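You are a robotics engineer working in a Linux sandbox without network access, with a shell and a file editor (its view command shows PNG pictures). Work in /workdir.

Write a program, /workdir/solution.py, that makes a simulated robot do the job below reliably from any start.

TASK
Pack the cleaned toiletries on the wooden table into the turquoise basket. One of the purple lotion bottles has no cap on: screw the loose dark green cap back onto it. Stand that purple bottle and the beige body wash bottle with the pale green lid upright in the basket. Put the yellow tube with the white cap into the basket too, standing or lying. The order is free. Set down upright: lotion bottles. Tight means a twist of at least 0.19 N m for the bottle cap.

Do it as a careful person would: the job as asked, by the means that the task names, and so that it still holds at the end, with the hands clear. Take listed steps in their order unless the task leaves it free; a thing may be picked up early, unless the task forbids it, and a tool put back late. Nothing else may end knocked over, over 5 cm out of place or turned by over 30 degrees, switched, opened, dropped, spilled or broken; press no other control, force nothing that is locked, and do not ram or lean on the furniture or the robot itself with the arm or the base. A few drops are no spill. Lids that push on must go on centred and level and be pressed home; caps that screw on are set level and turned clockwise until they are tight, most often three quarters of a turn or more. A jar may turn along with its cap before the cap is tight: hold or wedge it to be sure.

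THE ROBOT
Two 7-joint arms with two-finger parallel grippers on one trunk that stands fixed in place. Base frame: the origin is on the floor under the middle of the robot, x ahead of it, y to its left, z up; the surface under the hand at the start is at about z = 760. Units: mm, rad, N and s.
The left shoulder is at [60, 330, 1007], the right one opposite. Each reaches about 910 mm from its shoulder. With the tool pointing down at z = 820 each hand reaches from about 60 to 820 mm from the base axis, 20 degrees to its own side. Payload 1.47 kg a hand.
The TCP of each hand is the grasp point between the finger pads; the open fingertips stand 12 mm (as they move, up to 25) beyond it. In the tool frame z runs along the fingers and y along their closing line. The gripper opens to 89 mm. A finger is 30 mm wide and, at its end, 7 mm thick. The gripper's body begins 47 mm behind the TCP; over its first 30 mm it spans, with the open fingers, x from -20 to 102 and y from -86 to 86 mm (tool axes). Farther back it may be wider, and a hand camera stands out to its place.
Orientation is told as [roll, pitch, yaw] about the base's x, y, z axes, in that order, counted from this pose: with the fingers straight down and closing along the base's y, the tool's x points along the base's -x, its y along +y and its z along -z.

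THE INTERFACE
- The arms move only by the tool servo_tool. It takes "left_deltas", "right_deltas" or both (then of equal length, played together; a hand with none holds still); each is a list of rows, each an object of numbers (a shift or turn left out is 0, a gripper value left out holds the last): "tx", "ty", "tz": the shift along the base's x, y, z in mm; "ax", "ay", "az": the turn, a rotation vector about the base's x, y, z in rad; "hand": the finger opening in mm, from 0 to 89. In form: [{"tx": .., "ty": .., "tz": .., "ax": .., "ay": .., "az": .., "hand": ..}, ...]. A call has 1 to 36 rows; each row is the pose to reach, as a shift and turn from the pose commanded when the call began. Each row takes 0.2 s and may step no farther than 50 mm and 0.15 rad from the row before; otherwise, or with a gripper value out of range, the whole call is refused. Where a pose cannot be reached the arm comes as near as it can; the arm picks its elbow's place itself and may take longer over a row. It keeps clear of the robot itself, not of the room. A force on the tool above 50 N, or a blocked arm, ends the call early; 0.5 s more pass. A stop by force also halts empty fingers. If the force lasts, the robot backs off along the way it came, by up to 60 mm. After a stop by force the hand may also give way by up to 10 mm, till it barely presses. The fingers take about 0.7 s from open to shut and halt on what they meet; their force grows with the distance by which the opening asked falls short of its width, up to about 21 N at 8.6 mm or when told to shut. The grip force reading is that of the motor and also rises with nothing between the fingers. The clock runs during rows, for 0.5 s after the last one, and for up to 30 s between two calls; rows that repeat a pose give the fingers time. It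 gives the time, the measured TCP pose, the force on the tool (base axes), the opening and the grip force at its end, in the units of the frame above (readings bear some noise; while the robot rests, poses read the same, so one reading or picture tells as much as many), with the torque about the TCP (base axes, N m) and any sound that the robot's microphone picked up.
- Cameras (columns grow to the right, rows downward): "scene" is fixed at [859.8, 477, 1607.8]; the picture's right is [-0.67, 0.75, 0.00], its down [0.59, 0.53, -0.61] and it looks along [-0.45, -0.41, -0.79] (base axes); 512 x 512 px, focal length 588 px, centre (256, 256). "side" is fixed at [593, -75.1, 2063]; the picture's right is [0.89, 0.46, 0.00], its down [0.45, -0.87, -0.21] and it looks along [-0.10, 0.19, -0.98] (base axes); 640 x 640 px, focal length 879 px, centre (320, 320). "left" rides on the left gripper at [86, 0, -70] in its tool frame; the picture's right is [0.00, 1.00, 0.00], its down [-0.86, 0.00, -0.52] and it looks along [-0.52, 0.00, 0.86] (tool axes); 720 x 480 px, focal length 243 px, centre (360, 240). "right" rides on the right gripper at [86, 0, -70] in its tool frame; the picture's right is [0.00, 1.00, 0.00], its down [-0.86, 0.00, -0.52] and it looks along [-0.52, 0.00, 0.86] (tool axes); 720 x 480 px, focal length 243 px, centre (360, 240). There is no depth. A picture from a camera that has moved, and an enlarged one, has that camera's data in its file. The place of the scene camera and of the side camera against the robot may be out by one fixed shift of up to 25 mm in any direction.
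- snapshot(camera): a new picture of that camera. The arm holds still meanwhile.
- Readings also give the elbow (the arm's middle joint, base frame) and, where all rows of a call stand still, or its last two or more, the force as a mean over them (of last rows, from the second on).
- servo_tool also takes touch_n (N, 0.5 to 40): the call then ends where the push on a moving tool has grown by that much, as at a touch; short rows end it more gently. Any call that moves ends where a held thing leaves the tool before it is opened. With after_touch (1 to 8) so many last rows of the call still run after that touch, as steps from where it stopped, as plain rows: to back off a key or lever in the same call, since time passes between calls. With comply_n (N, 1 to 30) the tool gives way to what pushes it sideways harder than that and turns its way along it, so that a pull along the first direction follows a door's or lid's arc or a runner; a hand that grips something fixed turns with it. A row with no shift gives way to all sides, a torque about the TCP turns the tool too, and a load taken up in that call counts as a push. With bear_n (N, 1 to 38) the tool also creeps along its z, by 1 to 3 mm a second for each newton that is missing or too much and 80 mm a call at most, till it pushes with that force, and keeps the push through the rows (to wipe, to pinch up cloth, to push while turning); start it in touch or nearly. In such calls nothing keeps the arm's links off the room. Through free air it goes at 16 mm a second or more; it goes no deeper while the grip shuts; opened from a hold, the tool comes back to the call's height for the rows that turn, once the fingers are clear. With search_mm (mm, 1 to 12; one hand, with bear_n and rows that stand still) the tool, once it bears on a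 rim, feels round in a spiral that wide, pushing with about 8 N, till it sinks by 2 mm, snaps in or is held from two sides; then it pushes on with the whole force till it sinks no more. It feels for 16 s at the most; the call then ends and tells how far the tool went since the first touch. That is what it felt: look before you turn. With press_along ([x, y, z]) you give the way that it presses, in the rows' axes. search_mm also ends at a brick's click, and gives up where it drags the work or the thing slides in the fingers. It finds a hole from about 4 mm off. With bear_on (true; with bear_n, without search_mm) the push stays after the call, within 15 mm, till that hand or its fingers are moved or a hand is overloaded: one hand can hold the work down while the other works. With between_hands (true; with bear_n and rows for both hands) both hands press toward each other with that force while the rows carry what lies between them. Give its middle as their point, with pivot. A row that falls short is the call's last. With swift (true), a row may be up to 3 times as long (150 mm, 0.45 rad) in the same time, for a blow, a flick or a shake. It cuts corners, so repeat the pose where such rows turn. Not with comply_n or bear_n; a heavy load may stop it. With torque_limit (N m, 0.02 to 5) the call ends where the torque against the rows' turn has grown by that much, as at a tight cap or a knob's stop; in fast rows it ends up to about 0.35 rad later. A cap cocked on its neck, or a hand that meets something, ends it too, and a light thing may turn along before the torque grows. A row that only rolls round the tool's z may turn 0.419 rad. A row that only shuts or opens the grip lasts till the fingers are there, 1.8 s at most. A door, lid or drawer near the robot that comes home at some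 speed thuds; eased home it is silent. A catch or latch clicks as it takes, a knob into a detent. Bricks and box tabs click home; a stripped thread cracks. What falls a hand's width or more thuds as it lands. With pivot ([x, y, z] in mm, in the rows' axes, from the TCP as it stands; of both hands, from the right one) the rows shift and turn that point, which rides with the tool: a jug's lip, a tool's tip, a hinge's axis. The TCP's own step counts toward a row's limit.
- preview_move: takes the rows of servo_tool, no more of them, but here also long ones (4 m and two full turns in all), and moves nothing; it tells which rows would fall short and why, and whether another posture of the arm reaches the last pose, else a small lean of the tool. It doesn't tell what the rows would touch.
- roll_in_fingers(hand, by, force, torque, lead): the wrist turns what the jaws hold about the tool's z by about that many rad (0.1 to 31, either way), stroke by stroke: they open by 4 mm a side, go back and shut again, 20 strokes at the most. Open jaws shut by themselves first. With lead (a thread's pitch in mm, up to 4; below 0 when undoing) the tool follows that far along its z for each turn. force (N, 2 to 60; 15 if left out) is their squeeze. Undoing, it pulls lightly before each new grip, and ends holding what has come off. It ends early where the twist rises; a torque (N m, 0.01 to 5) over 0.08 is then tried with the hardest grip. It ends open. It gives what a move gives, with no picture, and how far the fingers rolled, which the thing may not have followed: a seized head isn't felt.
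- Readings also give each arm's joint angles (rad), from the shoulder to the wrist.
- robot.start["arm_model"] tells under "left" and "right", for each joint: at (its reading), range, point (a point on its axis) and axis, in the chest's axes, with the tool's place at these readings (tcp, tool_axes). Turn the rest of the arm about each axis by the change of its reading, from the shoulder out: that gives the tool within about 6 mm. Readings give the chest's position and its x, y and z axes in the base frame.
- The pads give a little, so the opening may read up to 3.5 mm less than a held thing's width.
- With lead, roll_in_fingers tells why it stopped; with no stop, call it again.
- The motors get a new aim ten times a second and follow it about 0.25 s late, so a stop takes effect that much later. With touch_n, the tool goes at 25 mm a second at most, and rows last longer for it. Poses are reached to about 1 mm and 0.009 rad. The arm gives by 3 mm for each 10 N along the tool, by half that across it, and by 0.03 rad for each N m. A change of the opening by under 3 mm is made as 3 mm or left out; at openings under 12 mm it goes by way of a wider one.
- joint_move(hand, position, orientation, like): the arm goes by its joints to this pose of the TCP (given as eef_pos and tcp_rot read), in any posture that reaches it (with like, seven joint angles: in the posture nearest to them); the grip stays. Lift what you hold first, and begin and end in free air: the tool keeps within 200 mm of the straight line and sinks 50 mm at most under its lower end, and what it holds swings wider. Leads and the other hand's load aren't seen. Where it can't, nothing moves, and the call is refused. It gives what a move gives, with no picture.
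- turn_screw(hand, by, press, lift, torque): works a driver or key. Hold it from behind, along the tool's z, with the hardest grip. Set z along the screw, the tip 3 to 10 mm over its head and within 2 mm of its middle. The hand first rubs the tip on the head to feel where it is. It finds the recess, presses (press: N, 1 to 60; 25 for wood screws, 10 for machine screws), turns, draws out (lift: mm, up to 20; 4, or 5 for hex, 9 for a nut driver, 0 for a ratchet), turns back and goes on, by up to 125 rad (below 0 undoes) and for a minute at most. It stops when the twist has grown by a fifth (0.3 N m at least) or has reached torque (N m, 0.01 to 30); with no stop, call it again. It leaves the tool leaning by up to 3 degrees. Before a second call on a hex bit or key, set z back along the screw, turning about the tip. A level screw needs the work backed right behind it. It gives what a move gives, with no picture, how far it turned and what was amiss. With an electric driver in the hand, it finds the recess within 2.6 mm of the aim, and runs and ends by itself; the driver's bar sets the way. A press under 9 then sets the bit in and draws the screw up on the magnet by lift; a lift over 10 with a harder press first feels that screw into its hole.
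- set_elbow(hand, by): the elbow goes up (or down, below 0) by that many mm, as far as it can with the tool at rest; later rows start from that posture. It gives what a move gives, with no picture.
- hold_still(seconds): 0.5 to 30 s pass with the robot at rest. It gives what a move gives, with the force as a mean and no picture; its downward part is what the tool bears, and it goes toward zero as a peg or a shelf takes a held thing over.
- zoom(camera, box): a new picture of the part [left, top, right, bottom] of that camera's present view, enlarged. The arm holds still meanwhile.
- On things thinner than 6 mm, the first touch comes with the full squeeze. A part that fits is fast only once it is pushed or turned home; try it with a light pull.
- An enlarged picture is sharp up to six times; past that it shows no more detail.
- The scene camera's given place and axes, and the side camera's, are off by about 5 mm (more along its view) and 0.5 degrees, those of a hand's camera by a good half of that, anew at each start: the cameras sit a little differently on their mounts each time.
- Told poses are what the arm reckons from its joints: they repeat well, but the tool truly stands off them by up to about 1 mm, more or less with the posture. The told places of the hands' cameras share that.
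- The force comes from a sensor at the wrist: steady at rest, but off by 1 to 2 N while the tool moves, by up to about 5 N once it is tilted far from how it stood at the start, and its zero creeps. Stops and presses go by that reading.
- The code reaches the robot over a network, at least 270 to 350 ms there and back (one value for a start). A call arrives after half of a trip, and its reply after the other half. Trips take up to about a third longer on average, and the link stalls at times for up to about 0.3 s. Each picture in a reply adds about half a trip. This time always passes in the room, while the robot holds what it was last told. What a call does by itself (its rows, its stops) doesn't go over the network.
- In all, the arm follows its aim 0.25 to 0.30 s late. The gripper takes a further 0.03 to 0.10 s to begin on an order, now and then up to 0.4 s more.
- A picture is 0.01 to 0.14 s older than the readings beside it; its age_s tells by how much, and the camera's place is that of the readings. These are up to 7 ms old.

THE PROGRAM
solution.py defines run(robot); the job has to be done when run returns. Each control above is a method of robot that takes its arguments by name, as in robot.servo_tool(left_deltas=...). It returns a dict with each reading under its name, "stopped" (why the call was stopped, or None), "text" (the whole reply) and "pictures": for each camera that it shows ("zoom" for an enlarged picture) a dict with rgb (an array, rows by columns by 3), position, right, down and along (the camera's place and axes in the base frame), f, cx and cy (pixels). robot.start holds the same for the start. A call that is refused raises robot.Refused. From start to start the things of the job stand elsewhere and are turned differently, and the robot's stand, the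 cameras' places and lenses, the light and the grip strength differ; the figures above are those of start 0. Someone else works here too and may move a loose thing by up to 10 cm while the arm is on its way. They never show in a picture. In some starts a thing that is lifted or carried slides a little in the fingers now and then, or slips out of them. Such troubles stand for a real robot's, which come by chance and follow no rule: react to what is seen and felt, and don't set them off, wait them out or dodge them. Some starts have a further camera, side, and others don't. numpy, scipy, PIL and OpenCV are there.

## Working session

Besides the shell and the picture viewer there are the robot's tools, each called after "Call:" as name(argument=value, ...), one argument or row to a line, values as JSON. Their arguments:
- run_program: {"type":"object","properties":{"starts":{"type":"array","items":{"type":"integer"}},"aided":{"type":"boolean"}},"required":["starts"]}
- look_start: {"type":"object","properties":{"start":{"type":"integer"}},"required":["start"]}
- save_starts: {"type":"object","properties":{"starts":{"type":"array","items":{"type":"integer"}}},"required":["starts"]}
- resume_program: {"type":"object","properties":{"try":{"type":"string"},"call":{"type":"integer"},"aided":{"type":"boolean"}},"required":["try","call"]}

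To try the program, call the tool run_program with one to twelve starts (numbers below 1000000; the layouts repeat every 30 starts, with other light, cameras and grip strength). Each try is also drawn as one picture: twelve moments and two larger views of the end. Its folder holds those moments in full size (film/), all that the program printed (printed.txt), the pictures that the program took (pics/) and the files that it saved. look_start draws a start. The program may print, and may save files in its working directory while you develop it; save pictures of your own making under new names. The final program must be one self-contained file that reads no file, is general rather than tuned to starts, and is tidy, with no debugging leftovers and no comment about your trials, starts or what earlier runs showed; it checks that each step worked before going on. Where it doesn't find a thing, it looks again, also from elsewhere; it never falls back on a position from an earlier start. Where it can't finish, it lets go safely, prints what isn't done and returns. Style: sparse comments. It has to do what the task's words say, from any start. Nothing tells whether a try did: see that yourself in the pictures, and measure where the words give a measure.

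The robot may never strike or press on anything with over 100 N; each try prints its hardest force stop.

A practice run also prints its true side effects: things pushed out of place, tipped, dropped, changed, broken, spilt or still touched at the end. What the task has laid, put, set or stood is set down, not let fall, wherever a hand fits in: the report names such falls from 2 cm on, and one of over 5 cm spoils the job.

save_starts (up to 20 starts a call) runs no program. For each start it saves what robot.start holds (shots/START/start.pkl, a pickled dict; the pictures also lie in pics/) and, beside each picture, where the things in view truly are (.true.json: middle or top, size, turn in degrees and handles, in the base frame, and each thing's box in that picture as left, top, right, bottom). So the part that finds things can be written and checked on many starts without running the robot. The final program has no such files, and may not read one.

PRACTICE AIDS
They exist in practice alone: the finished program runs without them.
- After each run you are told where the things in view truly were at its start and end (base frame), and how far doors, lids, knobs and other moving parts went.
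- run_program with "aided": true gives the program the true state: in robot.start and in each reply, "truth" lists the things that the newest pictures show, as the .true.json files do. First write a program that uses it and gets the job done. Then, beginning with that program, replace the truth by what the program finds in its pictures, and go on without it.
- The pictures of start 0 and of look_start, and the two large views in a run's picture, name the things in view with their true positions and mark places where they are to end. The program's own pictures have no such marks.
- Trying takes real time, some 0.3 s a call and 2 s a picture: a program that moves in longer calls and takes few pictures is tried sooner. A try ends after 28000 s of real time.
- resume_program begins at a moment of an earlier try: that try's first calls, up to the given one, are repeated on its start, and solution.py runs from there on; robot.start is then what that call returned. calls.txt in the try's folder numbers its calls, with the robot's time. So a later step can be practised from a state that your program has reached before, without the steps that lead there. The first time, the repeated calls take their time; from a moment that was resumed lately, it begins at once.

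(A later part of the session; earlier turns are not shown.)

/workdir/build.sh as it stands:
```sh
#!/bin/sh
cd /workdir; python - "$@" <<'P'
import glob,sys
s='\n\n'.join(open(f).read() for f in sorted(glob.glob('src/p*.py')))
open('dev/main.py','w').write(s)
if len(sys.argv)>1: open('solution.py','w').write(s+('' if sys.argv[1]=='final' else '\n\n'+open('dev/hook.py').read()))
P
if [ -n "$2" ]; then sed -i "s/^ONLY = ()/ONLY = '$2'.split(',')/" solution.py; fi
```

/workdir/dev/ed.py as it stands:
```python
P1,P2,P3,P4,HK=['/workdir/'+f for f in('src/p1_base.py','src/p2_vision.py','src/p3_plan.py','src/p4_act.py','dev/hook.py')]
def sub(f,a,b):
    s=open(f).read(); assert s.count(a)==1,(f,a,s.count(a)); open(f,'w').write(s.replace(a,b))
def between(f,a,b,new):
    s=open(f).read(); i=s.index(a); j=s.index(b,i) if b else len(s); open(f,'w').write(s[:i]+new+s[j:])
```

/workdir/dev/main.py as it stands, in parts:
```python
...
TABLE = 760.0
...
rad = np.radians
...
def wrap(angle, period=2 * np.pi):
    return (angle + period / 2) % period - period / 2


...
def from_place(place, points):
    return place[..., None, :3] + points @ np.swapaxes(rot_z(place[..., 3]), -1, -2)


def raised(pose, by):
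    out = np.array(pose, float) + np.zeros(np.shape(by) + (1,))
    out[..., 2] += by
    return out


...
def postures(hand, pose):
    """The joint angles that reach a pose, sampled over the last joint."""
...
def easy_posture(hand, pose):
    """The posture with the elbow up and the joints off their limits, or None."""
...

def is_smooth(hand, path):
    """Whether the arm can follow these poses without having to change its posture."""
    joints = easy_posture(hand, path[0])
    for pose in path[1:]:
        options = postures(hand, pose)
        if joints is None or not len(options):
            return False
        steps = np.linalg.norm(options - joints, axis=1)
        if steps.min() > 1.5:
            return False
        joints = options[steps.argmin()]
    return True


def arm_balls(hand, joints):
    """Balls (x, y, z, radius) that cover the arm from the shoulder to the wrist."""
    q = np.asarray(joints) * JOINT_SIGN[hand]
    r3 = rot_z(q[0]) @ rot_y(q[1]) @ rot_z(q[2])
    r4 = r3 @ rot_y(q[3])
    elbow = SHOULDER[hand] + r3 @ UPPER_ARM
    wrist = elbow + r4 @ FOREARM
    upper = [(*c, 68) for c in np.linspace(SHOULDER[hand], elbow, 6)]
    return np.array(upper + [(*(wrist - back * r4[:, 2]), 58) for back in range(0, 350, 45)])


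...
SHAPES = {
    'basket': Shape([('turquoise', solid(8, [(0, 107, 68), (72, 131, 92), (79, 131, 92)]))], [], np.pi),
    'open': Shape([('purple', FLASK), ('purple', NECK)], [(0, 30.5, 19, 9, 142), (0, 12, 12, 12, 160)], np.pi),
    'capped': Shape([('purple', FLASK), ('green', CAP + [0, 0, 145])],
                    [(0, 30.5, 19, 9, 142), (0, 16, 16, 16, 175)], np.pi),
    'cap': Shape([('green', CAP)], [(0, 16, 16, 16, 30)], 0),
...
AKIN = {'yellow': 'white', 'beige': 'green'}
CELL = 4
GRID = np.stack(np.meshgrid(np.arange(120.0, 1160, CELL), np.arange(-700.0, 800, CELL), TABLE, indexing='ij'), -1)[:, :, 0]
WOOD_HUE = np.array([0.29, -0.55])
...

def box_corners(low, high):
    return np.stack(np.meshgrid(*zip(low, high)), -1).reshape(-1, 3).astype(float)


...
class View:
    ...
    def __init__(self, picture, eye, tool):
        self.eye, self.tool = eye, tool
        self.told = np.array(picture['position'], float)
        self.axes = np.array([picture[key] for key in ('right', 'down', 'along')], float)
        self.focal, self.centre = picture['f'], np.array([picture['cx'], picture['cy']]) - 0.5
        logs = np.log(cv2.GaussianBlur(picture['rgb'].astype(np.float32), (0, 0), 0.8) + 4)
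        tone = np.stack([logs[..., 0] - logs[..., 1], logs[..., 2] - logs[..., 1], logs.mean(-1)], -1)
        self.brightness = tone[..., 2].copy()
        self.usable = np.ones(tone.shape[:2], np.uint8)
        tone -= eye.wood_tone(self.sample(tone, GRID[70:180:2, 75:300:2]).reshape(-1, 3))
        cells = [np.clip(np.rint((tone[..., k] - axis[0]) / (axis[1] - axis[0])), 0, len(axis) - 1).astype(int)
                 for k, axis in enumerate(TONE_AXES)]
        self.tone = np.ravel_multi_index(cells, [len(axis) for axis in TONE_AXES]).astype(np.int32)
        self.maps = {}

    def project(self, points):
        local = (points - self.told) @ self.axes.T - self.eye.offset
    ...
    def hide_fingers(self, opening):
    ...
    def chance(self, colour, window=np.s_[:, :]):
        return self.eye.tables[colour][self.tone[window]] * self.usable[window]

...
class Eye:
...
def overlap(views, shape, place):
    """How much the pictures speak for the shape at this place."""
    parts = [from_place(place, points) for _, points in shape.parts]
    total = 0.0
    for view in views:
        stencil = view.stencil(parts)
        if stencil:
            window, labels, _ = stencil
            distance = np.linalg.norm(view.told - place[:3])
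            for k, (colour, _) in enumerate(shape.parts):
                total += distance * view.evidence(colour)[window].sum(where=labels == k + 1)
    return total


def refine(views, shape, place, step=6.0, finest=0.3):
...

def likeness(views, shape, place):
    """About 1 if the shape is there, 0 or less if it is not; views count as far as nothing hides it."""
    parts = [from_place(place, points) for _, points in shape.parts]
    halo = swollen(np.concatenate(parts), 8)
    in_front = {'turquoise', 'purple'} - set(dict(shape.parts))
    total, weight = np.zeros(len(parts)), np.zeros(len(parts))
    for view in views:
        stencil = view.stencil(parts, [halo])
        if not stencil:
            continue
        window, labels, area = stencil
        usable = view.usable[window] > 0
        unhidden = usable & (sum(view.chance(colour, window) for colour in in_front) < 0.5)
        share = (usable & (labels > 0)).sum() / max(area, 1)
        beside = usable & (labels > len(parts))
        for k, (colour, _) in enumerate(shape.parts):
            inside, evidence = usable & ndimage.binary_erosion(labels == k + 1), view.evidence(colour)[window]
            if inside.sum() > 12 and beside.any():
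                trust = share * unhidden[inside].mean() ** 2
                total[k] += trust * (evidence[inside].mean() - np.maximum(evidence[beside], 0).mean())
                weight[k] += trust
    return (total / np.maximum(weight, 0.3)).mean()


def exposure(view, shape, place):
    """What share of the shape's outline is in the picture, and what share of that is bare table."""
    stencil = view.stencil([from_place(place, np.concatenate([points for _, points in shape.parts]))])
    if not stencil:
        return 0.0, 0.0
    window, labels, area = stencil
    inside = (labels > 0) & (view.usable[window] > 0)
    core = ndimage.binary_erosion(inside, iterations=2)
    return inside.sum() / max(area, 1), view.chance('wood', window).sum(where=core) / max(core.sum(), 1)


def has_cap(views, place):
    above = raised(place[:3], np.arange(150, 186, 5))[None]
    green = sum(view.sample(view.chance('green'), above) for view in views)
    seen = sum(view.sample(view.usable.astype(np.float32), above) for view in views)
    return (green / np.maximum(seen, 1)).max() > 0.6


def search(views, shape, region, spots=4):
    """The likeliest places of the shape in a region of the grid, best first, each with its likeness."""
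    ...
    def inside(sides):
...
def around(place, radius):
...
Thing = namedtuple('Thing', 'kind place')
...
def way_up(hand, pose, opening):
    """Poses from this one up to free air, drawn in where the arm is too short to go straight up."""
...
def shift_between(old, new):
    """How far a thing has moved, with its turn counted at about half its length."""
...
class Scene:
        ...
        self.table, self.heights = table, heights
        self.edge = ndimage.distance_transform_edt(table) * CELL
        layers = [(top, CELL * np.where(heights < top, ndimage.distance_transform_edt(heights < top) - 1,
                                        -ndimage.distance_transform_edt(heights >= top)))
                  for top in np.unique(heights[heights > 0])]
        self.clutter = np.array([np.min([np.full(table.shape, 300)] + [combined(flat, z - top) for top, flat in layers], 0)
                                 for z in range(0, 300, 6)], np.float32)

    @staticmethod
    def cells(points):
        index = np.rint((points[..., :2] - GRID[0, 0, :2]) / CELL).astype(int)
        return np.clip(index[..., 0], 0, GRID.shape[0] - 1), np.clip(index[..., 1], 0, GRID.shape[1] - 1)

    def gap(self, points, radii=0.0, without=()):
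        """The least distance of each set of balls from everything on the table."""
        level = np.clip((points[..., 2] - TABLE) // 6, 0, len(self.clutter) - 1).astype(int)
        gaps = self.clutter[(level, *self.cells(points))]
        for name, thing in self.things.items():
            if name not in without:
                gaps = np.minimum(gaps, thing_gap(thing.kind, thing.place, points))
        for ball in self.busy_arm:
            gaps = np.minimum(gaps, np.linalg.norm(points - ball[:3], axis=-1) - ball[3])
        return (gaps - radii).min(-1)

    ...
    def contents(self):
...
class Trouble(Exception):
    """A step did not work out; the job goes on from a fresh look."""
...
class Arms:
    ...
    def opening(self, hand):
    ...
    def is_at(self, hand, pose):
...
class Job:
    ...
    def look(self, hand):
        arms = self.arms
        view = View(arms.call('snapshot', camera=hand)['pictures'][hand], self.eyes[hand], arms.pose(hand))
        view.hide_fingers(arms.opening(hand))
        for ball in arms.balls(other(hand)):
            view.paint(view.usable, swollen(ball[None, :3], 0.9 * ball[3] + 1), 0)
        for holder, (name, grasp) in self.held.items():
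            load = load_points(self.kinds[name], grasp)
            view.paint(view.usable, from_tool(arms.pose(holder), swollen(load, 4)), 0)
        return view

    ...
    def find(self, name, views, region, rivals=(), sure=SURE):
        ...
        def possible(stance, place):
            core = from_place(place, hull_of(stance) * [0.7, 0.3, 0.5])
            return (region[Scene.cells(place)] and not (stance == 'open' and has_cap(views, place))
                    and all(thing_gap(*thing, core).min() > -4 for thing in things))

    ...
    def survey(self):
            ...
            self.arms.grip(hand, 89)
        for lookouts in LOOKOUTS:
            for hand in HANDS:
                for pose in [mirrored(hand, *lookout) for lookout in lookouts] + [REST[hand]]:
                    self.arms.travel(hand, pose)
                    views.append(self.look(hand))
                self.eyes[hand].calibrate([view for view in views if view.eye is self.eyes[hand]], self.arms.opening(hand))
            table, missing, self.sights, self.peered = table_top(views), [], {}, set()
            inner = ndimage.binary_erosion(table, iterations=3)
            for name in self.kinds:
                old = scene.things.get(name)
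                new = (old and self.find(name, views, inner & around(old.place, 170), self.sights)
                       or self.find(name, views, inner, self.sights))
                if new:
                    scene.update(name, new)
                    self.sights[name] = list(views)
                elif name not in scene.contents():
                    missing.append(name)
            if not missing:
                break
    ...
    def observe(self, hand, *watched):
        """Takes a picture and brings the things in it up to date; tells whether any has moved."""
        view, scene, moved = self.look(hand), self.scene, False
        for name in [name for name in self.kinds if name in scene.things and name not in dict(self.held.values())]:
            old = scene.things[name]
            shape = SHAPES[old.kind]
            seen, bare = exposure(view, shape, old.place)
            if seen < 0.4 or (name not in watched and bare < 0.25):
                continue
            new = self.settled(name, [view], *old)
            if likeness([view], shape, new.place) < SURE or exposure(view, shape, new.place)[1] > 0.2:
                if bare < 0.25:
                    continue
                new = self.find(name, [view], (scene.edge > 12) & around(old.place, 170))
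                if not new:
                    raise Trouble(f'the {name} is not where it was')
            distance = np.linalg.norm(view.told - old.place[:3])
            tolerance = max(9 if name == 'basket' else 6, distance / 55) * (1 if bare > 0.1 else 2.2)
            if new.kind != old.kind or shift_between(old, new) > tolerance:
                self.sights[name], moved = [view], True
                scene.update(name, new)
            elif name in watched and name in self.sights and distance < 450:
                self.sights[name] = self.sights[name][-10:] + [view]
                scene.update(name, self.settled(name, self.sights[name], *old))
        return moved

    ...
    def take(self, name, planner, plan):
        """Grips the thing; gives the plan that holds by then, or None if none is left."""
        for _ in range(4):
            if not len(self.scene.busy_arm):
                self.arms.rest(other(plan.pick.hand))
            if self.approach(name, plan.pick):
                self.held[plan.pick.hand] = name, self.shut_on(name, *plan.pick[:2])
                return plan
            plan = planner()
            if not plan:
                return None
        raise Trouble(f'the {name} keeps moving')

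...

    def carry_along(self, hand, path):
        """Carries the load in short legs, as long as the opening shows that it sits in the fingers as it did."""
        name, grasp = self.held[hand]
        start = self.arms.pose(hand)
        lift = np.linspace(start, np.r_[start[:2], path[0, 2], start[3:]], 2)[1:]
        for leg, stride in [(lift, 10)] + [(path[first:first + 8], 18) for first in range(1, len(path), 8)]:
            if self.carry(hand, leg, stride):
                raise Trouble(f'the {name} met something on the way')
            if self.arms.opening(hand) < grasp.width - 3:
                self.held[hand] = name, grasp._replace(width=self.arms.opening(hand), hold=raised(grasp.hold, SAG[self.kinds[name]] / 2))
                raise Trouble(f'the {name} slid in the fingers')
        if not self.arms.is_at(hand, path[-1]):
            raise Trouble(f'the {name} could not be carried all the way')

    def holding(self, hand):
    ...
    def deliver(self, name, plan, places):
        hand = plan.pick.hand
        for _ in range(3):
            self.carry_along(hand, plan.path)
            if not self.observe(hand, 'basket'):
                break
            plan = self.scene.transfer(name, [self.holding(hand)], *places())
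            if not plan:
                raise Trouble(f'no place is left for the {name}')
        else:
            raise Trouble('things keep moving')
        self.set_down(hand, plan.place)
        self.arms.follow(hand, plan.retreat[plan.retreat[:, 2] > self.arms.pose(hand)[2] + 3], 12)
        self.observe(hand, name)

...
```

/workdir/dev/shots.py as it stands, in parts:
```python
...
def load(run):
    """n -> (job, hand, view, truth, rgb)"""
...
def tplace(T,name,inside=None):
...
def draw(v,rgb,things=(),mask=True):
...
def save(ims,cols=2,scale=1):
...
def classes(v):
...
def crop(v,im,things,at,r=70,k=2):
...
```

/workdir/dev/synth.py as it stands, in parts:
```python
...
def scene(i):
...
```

View /workdir/view/a.png

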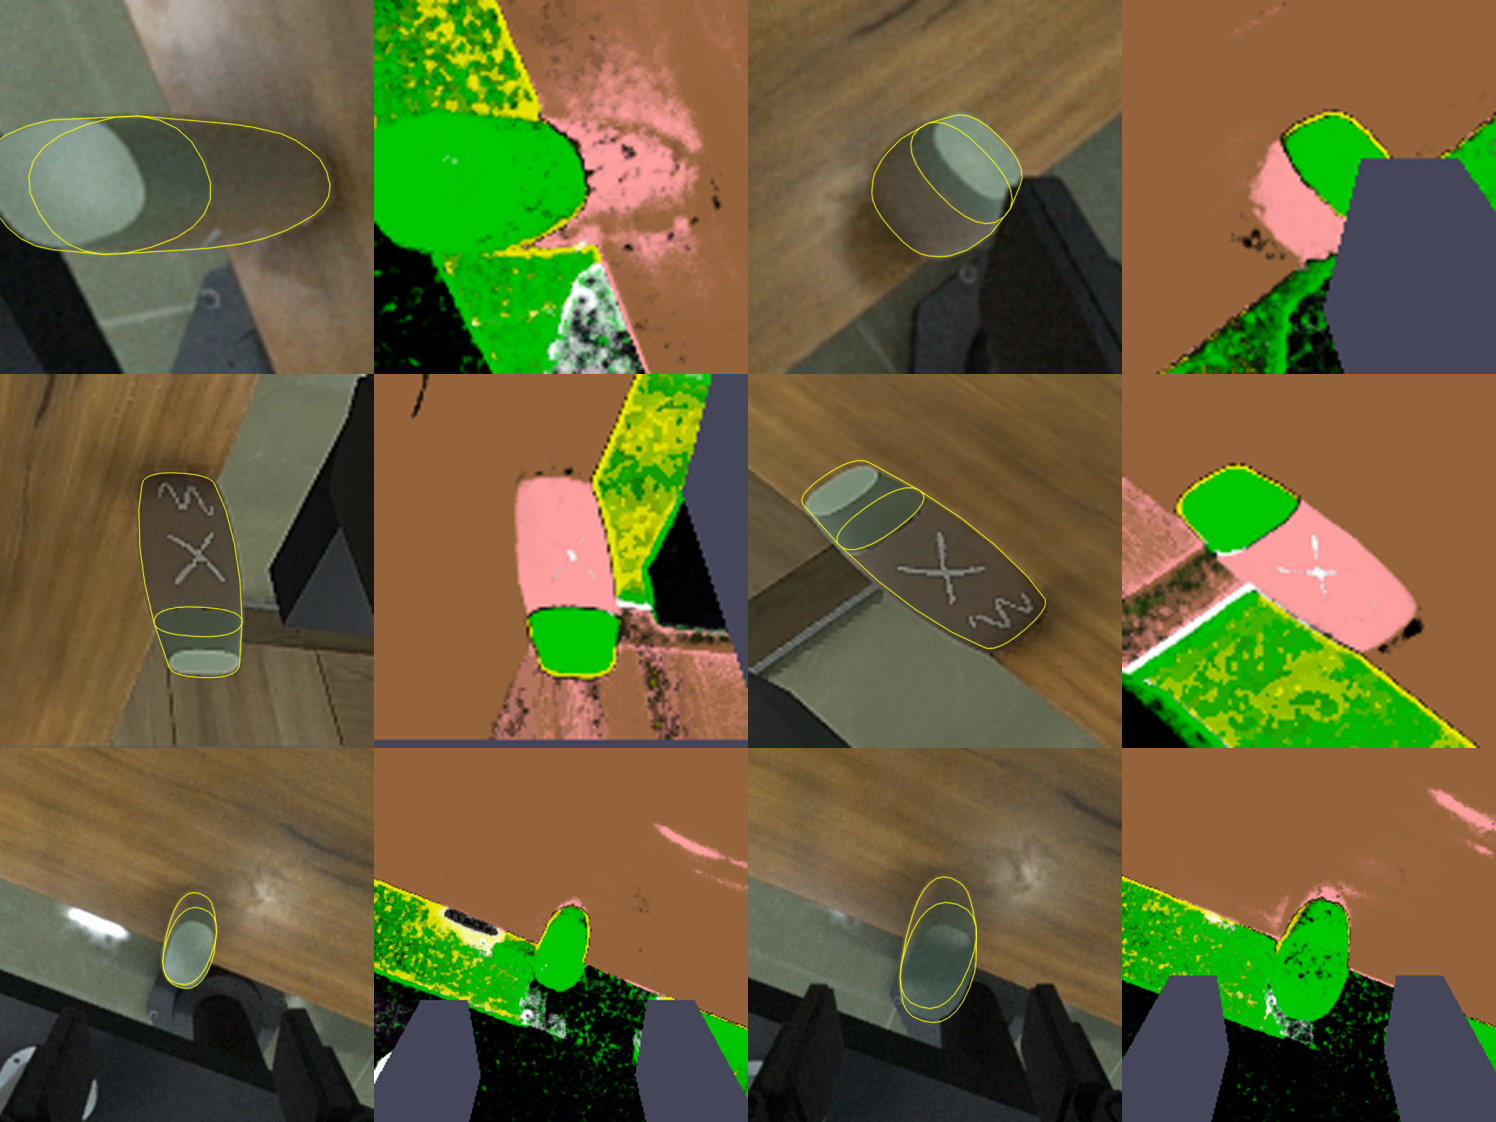

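```bash
cd /workdir/dev && python - <<'E'
from ed import *
sub(P2,"""        self.maps = {}

""","""        self.maps, self.on_table = {}, np.ones(tone.shape[:2], np.float32)

    def note_table(self, table):
        \"\"\"Marks the pixels that have the table behind them; the floor has colours like those of the things.\"\"\"
        pixels = np.moveaxis(np.indices(self.usable.shape)[::-1], 0, -1)
        rays = np.dstack([(pixels - self.centre) / self.focal, np.ones(self.usable.shape)]) @ self.axes
        origin = self.told + self.eye.offset @ self.axes
        spots = origin + rays * (origin[2] - TABLE) / np.maximum(-rays[..., 2:], 0.01)
        self.on_table = table[cells(spots)].astype(np.float32)

""")
sub(P2,"""                total += distance * view.evidence(colour)[window].sum(where=labels == k + 1)
""","""                evidence = view.evidence(colour)[window]
                if colour not in VIVID:
                    evidence = evidence * (0.03 + view.on_table[window])
                total += distance * evidence.sum(where=labels == k + 1)
""")
sub(P2,"in_front = {'turquoise', 'purple'} - set(dict(shape.parts))","in_front = VIVID - set(dict(shape.parts))")
sub(P2,"CELL = 4\n","VIVID = {'turquoise', 'purple'}\nCELL = 4\n")
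sub(P2,"""        cells = [np.clip(np.rint((tone""","""        steps = [np.clip(np.rint((tone""")
sub(P2,"np.ravel_multi_index(cells,","np.ravel_multi_index(steps,")
sub(P2,"def box_corners(",'''def cells(points):
    index = np.rint((points[..., :2] - GRID[0, 0, :2]) / CELL).astype(int)
    return np.clip(index[..., 0], 0, GRID.shape[0] - 1), np.clip(index[..., 1], 0, GRID.shape[1] - 1)


def box_corners(''')
between(P3,"    @staticmethod\n    def cells","    def gap(self","")
for f in (P3,P4):
    s=open(f).read().replace('self.cells(','cells(').replace('Scene.cells(','cells('); open(f,'w').write(s)
sub(P4,"""            inner = ndimage.binary_erosion(table, iterations=3)
""","""            inner = ndimage.binary_erosion(table, iterations=3)
            for view in views:
                view.note_table(inner)
""")
sub(P4,"""        view.hide_fingers(arms.opening(hand))
""","""        view.hide_fingers(arms.opening(hand))
        if self.scene.table is not None:
            view.note_table(self.scene.edge > 12)
""")
E
sed -i 's/Scene.cells/cells/' *.py; cd .. && ./build.sh dev && cd dev && cat > tfit.py <<'E'
from shots import *
def err(t,tp): return '(%.1f %.1f %.0f)'%(*(t-tp)[:2],np.degrees(wrap(t[3]-tp[3],np.pi)))
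for run in sys.argv[2:]:
    S=load(run); ks=list(S); views=[S[n][2] for n in ks[:6]]; T=S[ks[5]][3]; j=S[ks[6]][0]; name=sys.argv[1]; kind={'bottle':'open'}.get(name,name)
    tp=tplace(T,name); out=[]
    sc,p=search(views,SHAPES[kind],around(tp,100))[0]; p=refine(views,SHAPES[kind],p,4); s='%s survey %.2f %s'%(run,sc,err(p,tp))
    if len(sys.argv)==3:
        for n in ks[6:]:
            j,h,v,T,rgb=S[n]
            if np.hypot(*(v.told-tp[:3])[:2])<150 and np.hypot(*(tplace(T,name)-tp)[:2])<5 and not j.held:
                tq=tplace(T,name); s+='\n %d single %s fused %s bare %.2f'%(n,err(refine([v],SHAPES[kind],p,4),tq),err(refine(views+[v],SHAPES[kind],p,4),tq),exposure(v,SHAPES[kind],p)[1])
    print(s,flush=True)
E
python tfit.py wash 018_start66; python tfit.py wash 017_start26 017_start61 016_start19 016_start25 018_start80 018_start67 018_start76
```

```text
018_start66 survey 0.69 (-3.6 0.0 1)
 79 single (-7.6 -4.0 4) fused (-3.6 0.0 1) bare 0.04
 81 single (-5.6 -6.0 4) fused (-4.1 -1.0 -3) bare 0.05
 84 single (-2.1 -1.0 4) fused (-3.6 0.0 1) bare 0.00
 86 single (-0.6 -2.0 5) fused (-3.1 -1.5 5) bare 0.03
 88 single (-0.1 -2.0 6) fused (-2.6 -1.5 5) bare 0.05
 107 single (-8.6 -5.0 4) fused (-3.1 -1.0 5) bare 0.08
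 109 single (-5.1 1.0 -1) fused (-2.6 1.0 2) bare 0.00
 111 single (-4.6 2.0 -4) fused (-2.6 1.0 2) bare 0.01
 114 single (-2.6 -3.0 9) fused (-3.1 0.5 -1) bare 0.02
 116 single (-4.1 1.0 1) fused (-2.6 1.0 2) bare 0.00
 119 single (-4.6 -3.0 5) fused (-3.1 -1.0 5) bare 0.03
 136 single (-7.6 -3.0 -1) fused (-3.1 -1.0 5) bare 0.06
 138 single (-6.6 2.0 2) fused (-3.1 0.0 4) bare 0.01
 140 single (-3.6 1.0 2) fused (-2.6 1.0 2) bare 0.02
 143 single (-2.6 1.0 -10) fused (-2.6 1.0 -4) bare 0.07
 145 single (-2.6 11.0 58) fused (-2.6 1.0 2) bare 0.07
 162 single (-2.6 0.5 0) fused (-2.6 1.0 2) bare 0.01
 164 single (-2.6 0.0 -1) fused (-2.6 0.5 -1) bare 0.01
 166 single (-0.1 1.0 2) fused (-1.6 0.5 1) bare 0.02
017_start26 survey 0.70 (-2.1 -1.2 1)
017_start61 survey 0.59 (2.5 -3.0 -0)
016_start19 survey 0.70 (1.4 -1.6 5)
016_start25 survey 0.76 (1.8 0.4 -5)
018_start80 survey 0.56 (1.8 -3.6 -2)
018_start67 survey 0.54 (0.5 -3.5 4)
018_start76 survey 0.64 (-0.4 -2.9 0)
```

```bash
cd /workdir/dev && cat > t66b.py <<'E'
from logic import *
import pickle
np.set_printoptions(precision=2,suppress=True)
def track(hand,path,w):
    q=easy_posture(hand,path[0]); out=[]
    for pose in path[1:]:
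        o=postures(hand,pose)
        if not len(o): return 'none'
        d=np.linalg.norm(o-q,axis=1); k=np.argmin(d**2+w*o[:,2]**2); out.append(d[k]); q=o[k]
    return 'maxstep %.2f end %s'%(max(out),q)
for run,n,a,b in (('018_start66',189,[533.6,57.3,871.4,16,45],[570,25,903,120,45]),('017_start61',83,[614,-48,871,0,45],[574,26,903,134,45])):
    S=pickle.load(open('/workdir/runs/%s/shots.pkl'%run,'rb'))
    print([s[0][3]['right_joint angles'] for s in S if n-5<s[0][0]<=n])
    a,b=np.array(a),np.array(b,float); a[3:]=rad(a[3:]); b[3:]=rad(b[3:])
    col=way_up('right',a,65); path=np.linspace(raised(a,32),b,20)
    print('easy',easy_posture('right',col[-1]),easy_posture('right',path[0]))
    for w in (0,0.3,1,3): print(w,track('right',np.r_[col[::-1],path],w),'|',track('right',path,w))
E
python t66b.py; grep "transfer bottle" ../runs/018_start66/log.txt
```

```text
[[0.963, 0.031, -0.262, 2.075, -0.682, 0.354, 0.883], [0.963, 0.14, -0.307, 2.126, -0.979, 0.22, 1.216], [1.133, 0.398, -0.518, 2.053, -1.487, 0.112, 1.885]]
easy [ 0.47  0.05  0.26  2.04 -0.81  0.46  1.08] [ 0.65  0.28  0.03  2.07 -1.44  0.29  1.72]
0 maxstep 4.51 end [-0.46  1.38  1.51  1.42 -0.63  1.25 -1.28] | maxstep 4.12 end [-0.46  1.45  1.57  1.42 -0.72  1.29 -1.24]
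0.3 maxstep 4.13 end [-0.44  1.22  1.34  1.44 -0.4   1.17 -1.4 ] | maxstep 4.13 end [-0.44  1.22  1.34  1.44 -0.4   1.17 -1.4 ]
1 maxstep 4.14 end [-0.21  0.84  0.83  1.45  0.22  1.13 -1.76] | maxstep 4.14 end [-0.21  0.84  0.83  1.45  0.22  1.13 -1.76]
3 maxstep 4.21 end [ 0.2   0.68  0.22  1.42  0.67  1.27 -2.  ] | maxstep 4.21 end [ 0.2   0.68  0.22  1.42  0.67  1.27 -2.  ]
[[0.637, 0.091, -0.096, 1.967, -0.819, 0.536, 1.169], [0.752, 0.182, -0.255, 2.042, -0.991, 0.384, 1.363], [0.806, 0.4, -0.361, 2.023, -1.415, 0.23, 1.859]]
easy [ 0.45  0.56  0.04  1.05 -0.02  1.53  0.48] [ 0.45  0.57  0.03  1.44 -0.02  1.13  0.48]
0 maxstep 0.29 end [-0.04  0.98  0.74  1.1   0.16  1.45 -1.88] | maxstep 0.29 end [-0.04  0.98  0.74  1.1   0.16  1.45 -1.88]
0.3 maxstep 0.27 end [ 0.19  0.88  0.29  1.09  0.5   1.52 -2.04] | maxstep 0.27 end [ 0.19  0.88  0.29  1.09  0.5   1.52 -2.04]
1 maxstep 0.26 end [ 0.34  0.87  0.01  1.07  0.7   1.59 -2.12] | maxstep 0.26 end [ 0.34  0.87  0.01  1.07  0.7   1.59 -2.12]
3 maxstep 0.26 end [ 0.34  0.87  0.01  1.07  0.7   1.59 -2.12] | maxstep 0.26 end [ 0.34  0.87  0.01  1.07  0.7   1.59 -2.12]
  > transfer bottle r c2/11 x6 z111 h180 t45 o65 ->(540,60,-161) lift32 [0.3s]
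  > transfer bottle r c2/11 x6 z111 h180 t45 o65 ->(540,60,-163) lift32 [0.4s]
  > transfer bottle r c1/16 x6 z111 h180 t45 o65 ->(570,30,-68) lift32 [0.0s]
  > transfer bottle l c6/9 x-2 z136 h0 t15 o65 ->(793,275,-28) lift128 [0.1s]
```

```bash
cd /workdir/dev && python - <<'E'
from ed import *
between(P1,"def is_smooth(hand, path):","def arm_balls",'''def is_smooth(hand, path):
    """Whether the arm can follow these poses with no jump of its joints, and no stretch with the wrist bent back."""
    joints = easy_posture(hand, path[0])
    for pose in path[1:]:
        options = postures(hand, pose)
        if joints is None or not len(options):
            return False
        steps = ((options - joints) ** 2).sum(1)
        joints = options[np.argmin(steps + 0.3 * options[:, 2] ** 2)]
        if steps.min() > 2 or (joints[5] < -0.5 and joints[3] < 1.3):
            return False
    return True


''')
sub(P4,"""            distance = np.linalg.norm(view.told - old.place[:3])
            tolerance = max(9 if name == 'basket' else 6, distance / 55) * (1 if bare > 0.1 else 2.2)
            if new.kind != old.kind or shift_between(old, new) > tolerance:
""","""            distance = np.linalg.norm(view.told - old.place[:3])
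            shift = shift_between(old, new) / max(9 if name == 'basket' else 6, distance / 55)
            misfit = overlap([view], shape, old.place) < 0.9 * overlap([view], shape, new.place)
            if new.kind != old.kind or (shift > 1 and bare > 0.1) or (shift > 2.2 and misfit):
""")
E
cd .. && ./build.sh dev && cd dev && cat > t66b.py <<'E'
from shots import *
for h in (80,90,100,112):
    a=np.array([533.6,57.3,903,rad(16),rad(45)]); b=np.array([566,28,903,rad(h),rad(45)]); print(h,is_smooth('right',np.linspace(a,b,18)))
S=load('018_start66'); j,h,v,T,rgb=S[145]; tp=tplace(T,'wash')+[-2.6,1,0,0]; q=refine([v],SHAPES['wash'],tp,4); print(q-tp,overlap([v],SHAPES['wash'],tp)/overlap([v],SHAPES['wash'],q))
E
python t66b.py; (python t61b.py $(seq 0 14) > /tmp/s1.txt & python t61b.py $(seq 15 29) > /tmp/s2.txt; wait); cat /tmp/s1.txt /tmp/s2.txt | grep "False\|FAIL\|LOOP" | cut -c1-200; grep -B22 -A8 "EVENT basket" ../runs/018_start70/log.txt | grep -v "^ *T [cwt]" | cut -c1-230 | sed 's/ M \[[^]]*\]//'
```

```text
80 True
90 False
100 False
112 False
[0.         8.         0.         0.97297297] 0.6336811356689128
r c2/19 x-2 h0 t15 o65 ->(570,30,134) lift32 1s Counter({False: 1, True: 1})
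0 ok t:lB(c10) w:lB(c5) b:lT(c21) SCREW b:lB(c6) 3s {True: 5, False: 1}
1 ok t:rT(c17) t:lB(c4) w:lB(c6) b:rT(c19) SCREW b:rB(c4) 6s {True: 6, False: 1}
3 ok t:rT(c10) t:lB(c5) w:lB(c5) b:rT(c22) SCREW b:rB(c5) 6s {True: 6, False: 1}
6 ok t:rT(c20) t:lB(c5) w:lB(c8) b:rT(c20) SCREW b:lB(c3) 5s {True: 6, False: 1}
13 ok b:rT(c15) t:rB(c24) w:lB(c9) b:lT(c12) SCREW b:rT(c9) b:lB(c5) 6s {True: 8, False: 1}
r c2/19 x-2 h0 t15 o65 ->(570,30,134) lift32 0s Counter({False: 1, True: 1})
16 ok t:rT(c28) t:lB(c20) w:lB(c13) b:lT(c10) SCREW b:rT(c12) b:lB(c9) 5s {True: 7, False: 1}
19 ok [ba l push! x90 t20 reach278 d(-34 0 0) c0] [tu l pull! x-41 t48 reach3 d(-29 127 0) c13] t:lT(c16) t:lB(c5) w:rB(c5) b:lT(c17) SCREW b:lB(c3) 11s {False: 2, True: 6}
22 ok t:rT(c11) t:lB(c5) w:rB(c12) b:rT(c11) SCREW b:lB(c3) 5s {True: 6, False: 1}
25 ok t:lB(c9) w:lB(c5) b:rT(c11) SCREW b:lB(c6) 3s {True: 5, False: 1}
26 ok t:lB(c11) w:lB(c5) b:rT(c28) SCREW b:lB(c4) 3s {True: 5, False: 3}
29 ok [tu r push! x-82 t60 reach48 d(1 -42 55) c19] t:rT(c15) t:lB(c5) w:lB(c5) b:rT(c10) SCREW b:rB(c4) 8s {False: 2, True: 6}
  > survey basket(666 310 43) e(1.0 -0.4 0) open(621 0 -152) e(0.5 0.0 1) wash(670 -128 159) e(1.7 0.6 -5) tube(788 62 159) e(-1.0 0.4 -1) cap(541 -149 0) e(1.2 0.8 -0) off [[2.8, -0.8, 3.5], [1.0, -6.2, 6.5]] [9.3s]
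   EVENT fake basket [-46.9  51.2   0.   -0.2]
   EVENT fake cap [-32.4 -26.3   0.    0.4]
  > transfer tube l c1/7 x1 z31 h180 t24 o66 ->(641,359,-180) lift128 [0.1s]
15 47s servo l  (330.4 400.2 1130.0 -35 55) o65.9 F [1.2, -0.1, 0.1]  
16 51s joint l  (767.4 71.1 1048.5 -20 24) o65.9 F [0.7, -0.3, -0.2]  
  > observe #17 MOVED basket(619 361 30) e(-45.9 50.8 -13) open(621 0 -152) e(0.5 0.0 1) wash(670 -128 159) e(1.7 0.6 -5) tube(788 62 159) e(-1.0 0.4 -1) cap(542 -149 21) e(1.8 0.5 -0) [0.1s]
  > transfer tube l c1/7 x1 z31 h180 t24 o66 ->(641,359,-180) lift128 [0.2s]
18 54s servo l  (766.8 69.6 1048.2 -20 24) o65.9 F [0.7, -0.2, -0.1]  
  > observe #19  tube(788 62 159) e(-1.0 0.4 -1) [0.1s]
20 58s servo l  (786.9 62.3 849.1 -20 24) o65.9 F [0.8, -0.2, -0.1]  
  > observe #21  tube(788 62 159) e(-0.5 -0.1 -1) [0.1s]
22 62s servo l {'touch_n': 4} (787.0 62.4 791.6 -21 24) o65.9 F [0.7, 0.0, -0.1]  
  > observe #23  tube(788 62 159) e(-0.5 -0.1 -1) [0.1s]
24 64s servo l  (787.1 62.0 791.3 -21 24) o42.2 F [0.6, -0.2, 0.3]  
25 66s servo l  (786.9 62.4 817.2 -21 24) o42.2 F [0.3, -0.3, -0.6]  
26 68s servo l  (744.2 147.1 818.1 -16 24) o42.2 F [0.3, -0.4, -0.6]  
27 71s servo l  (703.3 232.4 917.8 -10 24) o42.2 F [1.0, -0.5, -0.8]  
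      T basket 646 332 800 35 0
   EVENT basket moved by -19 22
28 73s servo l  (660.2 317.9 918.7 -4 24) o42.2 F [0.6, -0.2, -0.4]  
29 75s servo l  (639.9 358.9 905.9 -0 24) o42.2 F [0.8, -0.7, -0.5]  
  > observe #30 MOVED basket(645 332 35) e(-0.9 0.3 -0) open(621 0 -152) e(0.5 0.0 1) wash(670 -128 159) e(1.7 0.6 -5) tube(788 62 159) e(146.5 -298.1 -22) cap(542 -149 21) e(1.8 0.5 -0) [0.1s]
  > transfer tube l c0/6 x1 z31 h180 t24 o66 ->(672,336,-175) lift26 [0.0s]
31 78s servo l  (639.7 358.5 932.2 -0 24) o42.2 F [1.0, 0.0, -0.5]  
```

```bash
cd /workdir/dev && cat > t66b.py <<'E'
from shots import *
S=load('018_start66'); j,h,v,T,rgb=S[145]; tp=tplace(T,'wash'); q=refine([v],SHAPES['wash'],tp+[-2.6,1,0,0],4)
im=draw(v,rgb,[Thing('wash',tp),Thing('wash',q)]); c=classes(v); c[v.on_table==0]//=2
save([im,c],2); print(j.arms.pose('left'))
E
python t66b.py
```

```text
[ 3.29700000e+02  2.45300000e+02  1.04770000e+03 -1.50669045e-02
 -2.66000979e-01]
```

View /workdir/view/a.png

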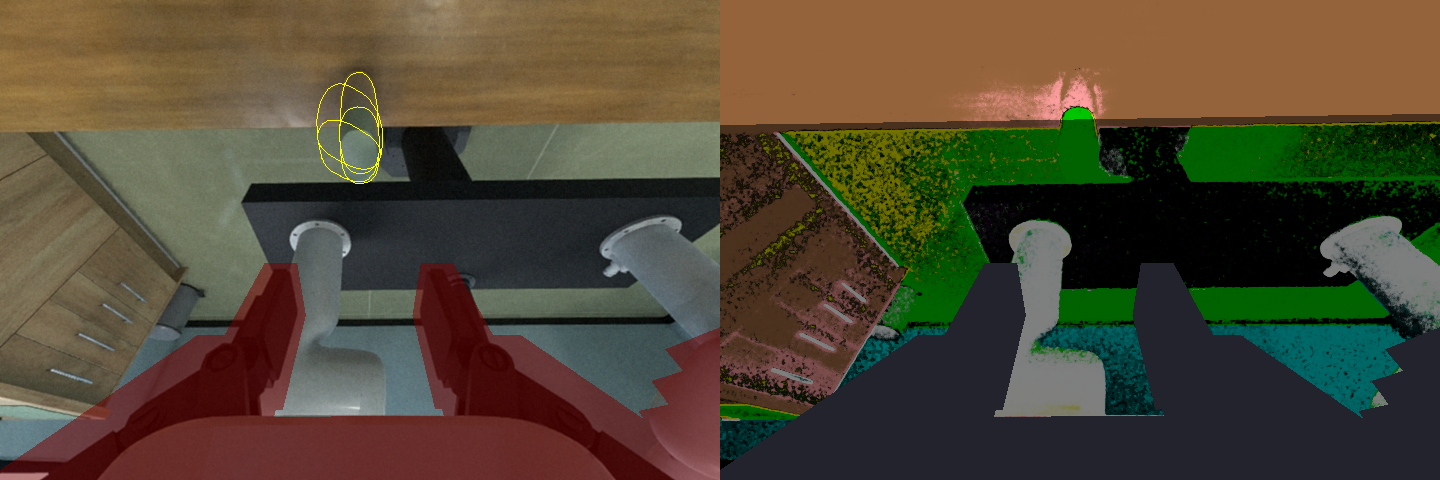

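```bash
cd /workdir/dev && python - <<'E'
from ed import *
sub(P2,"""                evidence = view.evidence(colour)[window]
                if colour not in VIVID:
                    evidence = evidence * (0.03 + view.on_table[window])
""","""                evidence = view.evidence(colour)[window] * (0.03 + view.on_table[window])
""")
sub(P2,"in_front = VIVID - set(dict(shape.parts))","in_front = {'turquoise', 'purple'} - set(dict(shape.parts))")
sub(P2,"VIVID = {'turquoise', 'purple'}\n","")
sub(P2,'''"""What share of the shape's outline is in the picture, and what share of that is bare table."""''','''"""What share of the shape's outline shows against the table, and what share is bare table."""''')
sub(P2,"    return inside.sum() / max(area, 1), view.chance('wood', window).sum(where=core) / max(core.sum(), 1)",
"""    seen = view.on_table[window].sum(where=inside) / max(area, 1)
    return seen, view.chance('wood', window).sum(where=core) / max(core.sum(), 1)""")
sub(P4,"if seen < 0.4 or (name not in watched and bare < 0.25):","if seen < 0.35 or (name not in watched and bare < 0.12):")
sub(P4,"misfit = overlap([view], shape, old.place) <","misfit = seen > 0.6 and overlap([view], shape, old.place) <")
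sub(P4,'''    def carry_along(self, hand, path):
        """Carries the load in short legs, as long as the opening shows that it sits in the fingers as it did."""
''','''    def carry_along(self, hand, path, watch=False):
        """Carries the load in short legs, checking the grip after each; False if it sees that something has moved."""
''')
sub(P4,"""        if not self.arms.is_at(hand, path[-1]):
            raise Trouble(f'the {name} could not be carried all the way')
""","""            if not self.arms.is_at(hand, leg[-1]):
                raise Trouble(f'the {name} could not be carried all the way')
            if watch and leg is not lift and self.observe(hand, 'basket'):
                return False
        return True
""")
sub(P4,"""        for _ in range(3):
            self.carry_along(hand, plan.path)
            if not self.observe(hand, 'basket'):
                break
""","""        for _ in range(4):
            if self.carry_along(hand, plan.path, watch=True):
                break
""")
E
cd .. && ./build.sh dev && cd dev && cat > tobs.py <<'E'
from shots import *
import re
# replay every picture through observe with the beliefs of the time; report alarms and errors
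for run in sys.argv[1:]:
    S=load(run); ks=list(S); first=[S[n][2] for n in ks[:6]]; out=[]; E=[]
    for n in ks[6:]:
        j,h,v,T,rgb=S[n]; held=[x[0] for x in j.held.values()]
        for name in list(j.scene.things):
            if name in T and name not in held and T[name][4] < 95 and (T[name][4]<5 or name=='tube'): j.scene.things[name]=Thing(j.scene.things[name].kind,tplace(T,name)+[1.5,-1,0,0.03])
        j.sights={}; old=dict(j.scene.things); j.look=lambda hand,v=v:v
        j.kinds={k:j.kinds[k] for k in ('basket','bottle','wash','tube','cap') if k in j.kinds}
        try:
            if j.observe(h,*j.kinds): out.append('%d:'%n+','.join('%s%.0f'%(k,shift_between(old[k],t)) for k,t in j.scene.things.items() if shift_between(old[k],t)>0.1))
        except Trouble as e: out.append('%d:%s'%(n,e))
    print(run,len(ks),out,flush=True)
E
(python tobs.py 018_start66 018_start70 017_start26 016_start19 016_start13 > /tmp/s1.txt & python tobs.py 018_start80 017_start61 016_start25 018_start76 016_start24 > /tmp/s2.txt; wait); cat /tmp/s1.txt /tmp/s2.txt | cut -c1-500
```

```text
018_start66 84 ['145:wash28']
018_start70 37 ['62:tube28', '64:tube34', '72:wash33']
017_start26 40 ['78:wash38', '80:wash40', '82:wash30,tube67', '145:wash83', '147:wash117']
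016_start19 54 []
016_start13 39 ['75:wash20', '96:tube59']
018_start80 44 ['42:the wash is not where it was', '48:the wash is not where it was', '50:wash75', '54:wash16', '56:wash8']
017_start61 49 ['37:cap25', '75:wash29']
016_start25 34 ['67:tube21', '76:tube94', '80:tube101']
018_start76 42 ['98:tube101']
016_start24 39 ['31:wash9']
```

```bash
cd /workdir/dev && cat > tobs2.py <<'E'
from shots import *
ims=[]
for run,n,name in (('018_start66',145,'wash'),('018_start70',62,'tube'),('018_start70',72,'wash'),('017_start26',78,'wash'),('017_start26',145,'wash'),('016_start13',96,'tube'),('016_start25',76,'tube'),('017_start61',37,'cap'),('017_start61',75,'wash'),('018_start80',42,'wash'),('016_start24',31,'wash'),('018_start76',98,'tube')):
    S=load(run); j,h,v,T,rgb=S[n]; kind=name; tp=tplace(T,name)+[1.5,-1,0,0.03]; sh=SHAPES[kind]
    q=refine([v],sh,tp,4); print(run,n,name,'seen %.2f bare %.2f'%exposure(v,sh,tp),'like %.2f -> %.2f'%(likeness([v],sh,tp),likeness([v],sh,q)),'ov %.2f'%(overlap([v],sh,tp)/overlap([v],sh,q)),(q-tp).round(1),'dist %.0f'%np.linalg.norm(v.told-tp[:3]))
    ims.append(crop(v,draw(v,rgb),[Thing(kind,tp),Thing(kind,q)],tp+[0,0,40,0],90,2))
save(ims,4)
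E
python tobs2.py
```

```text
018_start66 145 wash seen 0.42 bare 0.12 like 0.22 -> 0.44 ov 0.44 [-5.  10.5  0.   0.9] dist 346
018_start70 62 tube seen 1.05 bare 0.00 like 0.39 -> 0.49 ov 0.82 [-24.    2.    0.    0.1] dist 519
018_start70 72 wash seen 0.67 bare 0.00 like 0.54 -> 0.69 ov 0.89 [ 0.  18.   0.  -0.6] dist 369
017_start26 78 wash seen 1.05 bare 0.00 like 0.46 -> 0.43 ov 0.88 [ 1.  24.   0.   0.6] dist 689
017_start26 145 wash seen 1.05 bare 0.00 like 0.50 -> 0.51 ov 0.95 [ 0.  10.   0.   0.2] dist 485
016_start13 96 tube seen 1.08 bare 0.00 like 0.40 -> 0.40 ov 0.59 [44.5 36.   0.  -0.5] dist 848
016_start25 76 tube seen 1.10 bare 0.00 like 0.18 -> 0.48 ov 0.16 [-37.   83.    0.   -0.3] dist 875
017_start61 37 cap seen 1.07 bare 0.00 like 0.34 -> 0.59 ov 0.65 [-23.5  -8.5   0.    0. ] dist 491
017_start61 75 wash seen 1.04 bare 0.00 like 0.28 -> 0.49 ov 0.81 [-8.   0.5  0.  -1.2] dist 365
018_start80 42 wash seen 1.03 bare 0.32 like 0.31 -> 0.34 ov 0.86 [ 0. -9.  0.  0.] dist 348
016_start24 31 wash seen 1.04 bare 0.19 like 0.38 -> 0.48 ov 0.85 [-2.   4.   0.  -0.2] dist 421
018_start76 98 tube seen 1.09 bare 0.00 like -0.13 -> 0.44 ov -0.32 [  2. 104.   0.   0.] dist 848
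```

View /workdir/view/a.png

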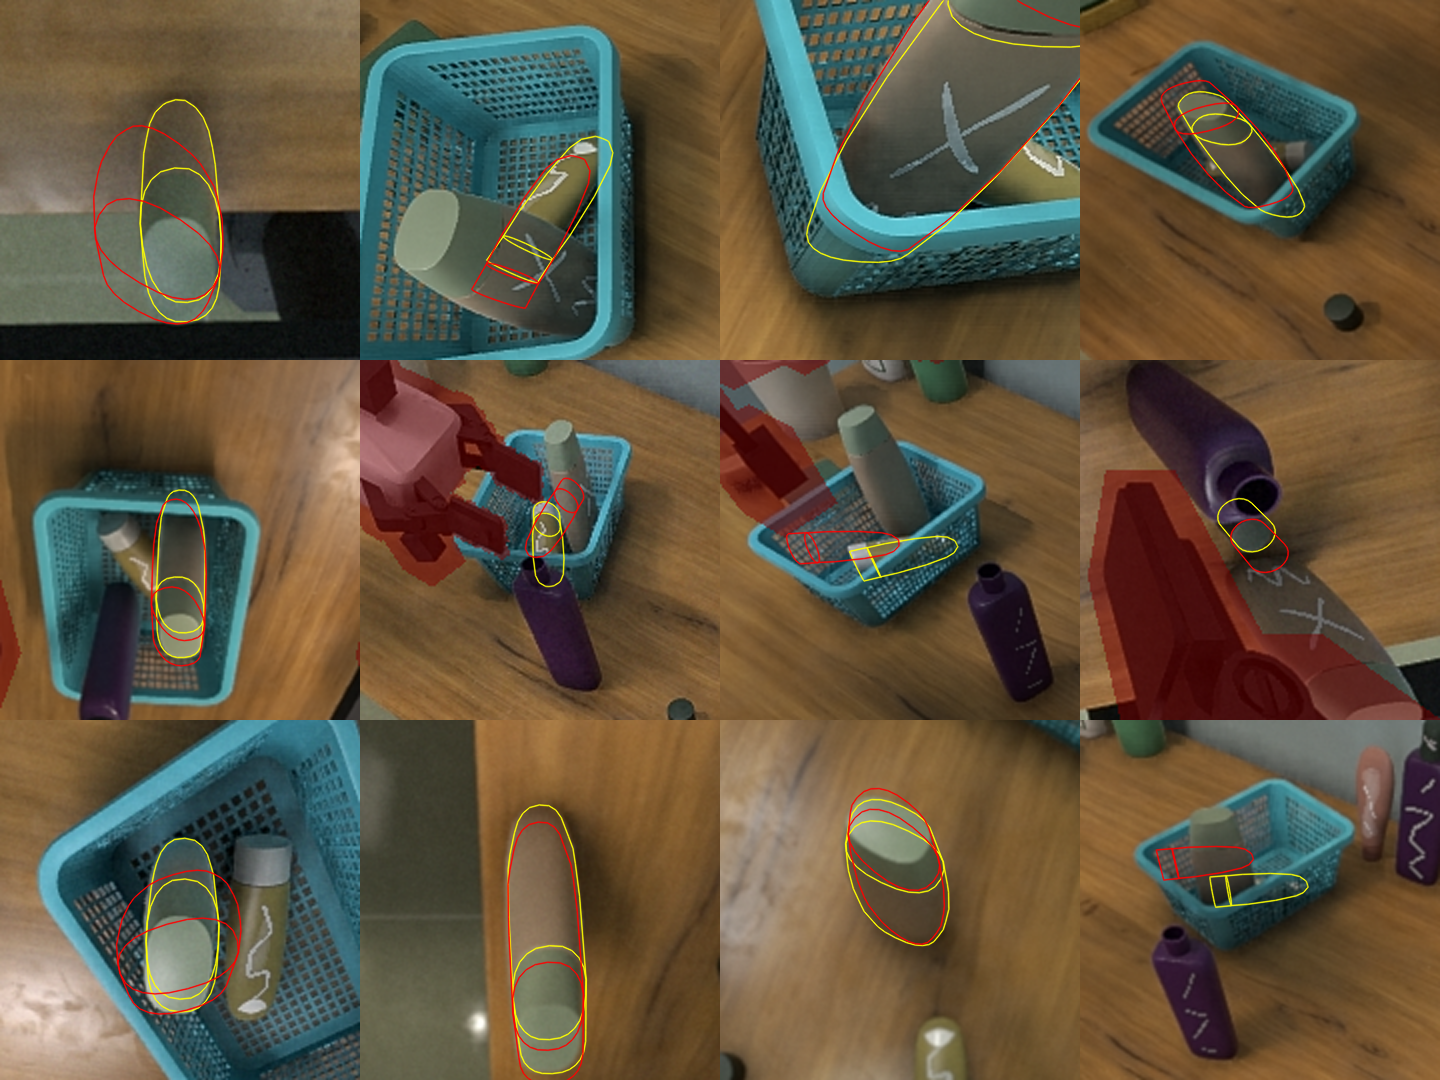

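```bash
cd /workdir/dev && python - <<'E'
from ed import *
between(P2,"def exposure(","def has_cap(",'''def exposure(view, shape, place):
    """What share of the shape's outline shows against the table, and what share is bare table."""
    parts = [from_place(place, points) for _, points in shape.parts]
    stencil = view.stencil(parts, [np.concatenate(parts)])
    if not stencil:
        return 0.0, 0.0
    window, labels, area = stencil
    usable = view.usable[window] > 0
    unlike_wood = [k + 1 for k, (colour, _) in enumerate(shape.parts) if colour != 'beige']
    core = ndimage.binary_erosion(usable & np.isin(labels, unlike_wood), iterations=2)
    seen = view.on_table[window].sum(where=usable & (labels > 0)) / max(area, 1)
    return seen, view.chance('wood', window).sum(where=core) / max(core.sum(), 30)


''')
sub(P4,"""            misfit = seen > 0.6 and overlap([view], shape, old.place) < 0.9 * overlap([view], shape, new.place)
""","""            misfit = (seen > 0.6 and name not in scene.contents()
                      and overlap([view], shape, old.place) < 0.85 * overlap([view], shape, new.place))
""")
E
cd .. && ./build.sh dev && cd dev && (python tobs.py 018_start66 018_start70 017_start26 016_start19 016_start13 018_start67 018_start68 016_start14 > /tmp/s1.txt & python tobs.py 018_start80 017_start61 016_start25 018_start76 016_start24 018_start81 017_start63 017_start65 > /tmp/s2.txt; wait); cat /tmp/s1.txt /tmp/s2.txt | cut -c1-300
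```

```text
018_start66 84 []
018_start70 37 []
017_start26 40 []
016_start19 54 []
016_start13 39 []
018_start67 42 []
018_start68 37 []
016_start14 39 []
018_start80 44 ['42:the wash is not where it was', '48:the wash is not where it was', '50:wash75', '54:wash16', '56:wash8']
017_start61 49 ['37:cap25']
016_start25 34 []
018_start76 42 []
016_start24 39 []
018_start81 36 []
017_start63 51 ['17:tube17', '34:tube16']
017_start65 34 []
```

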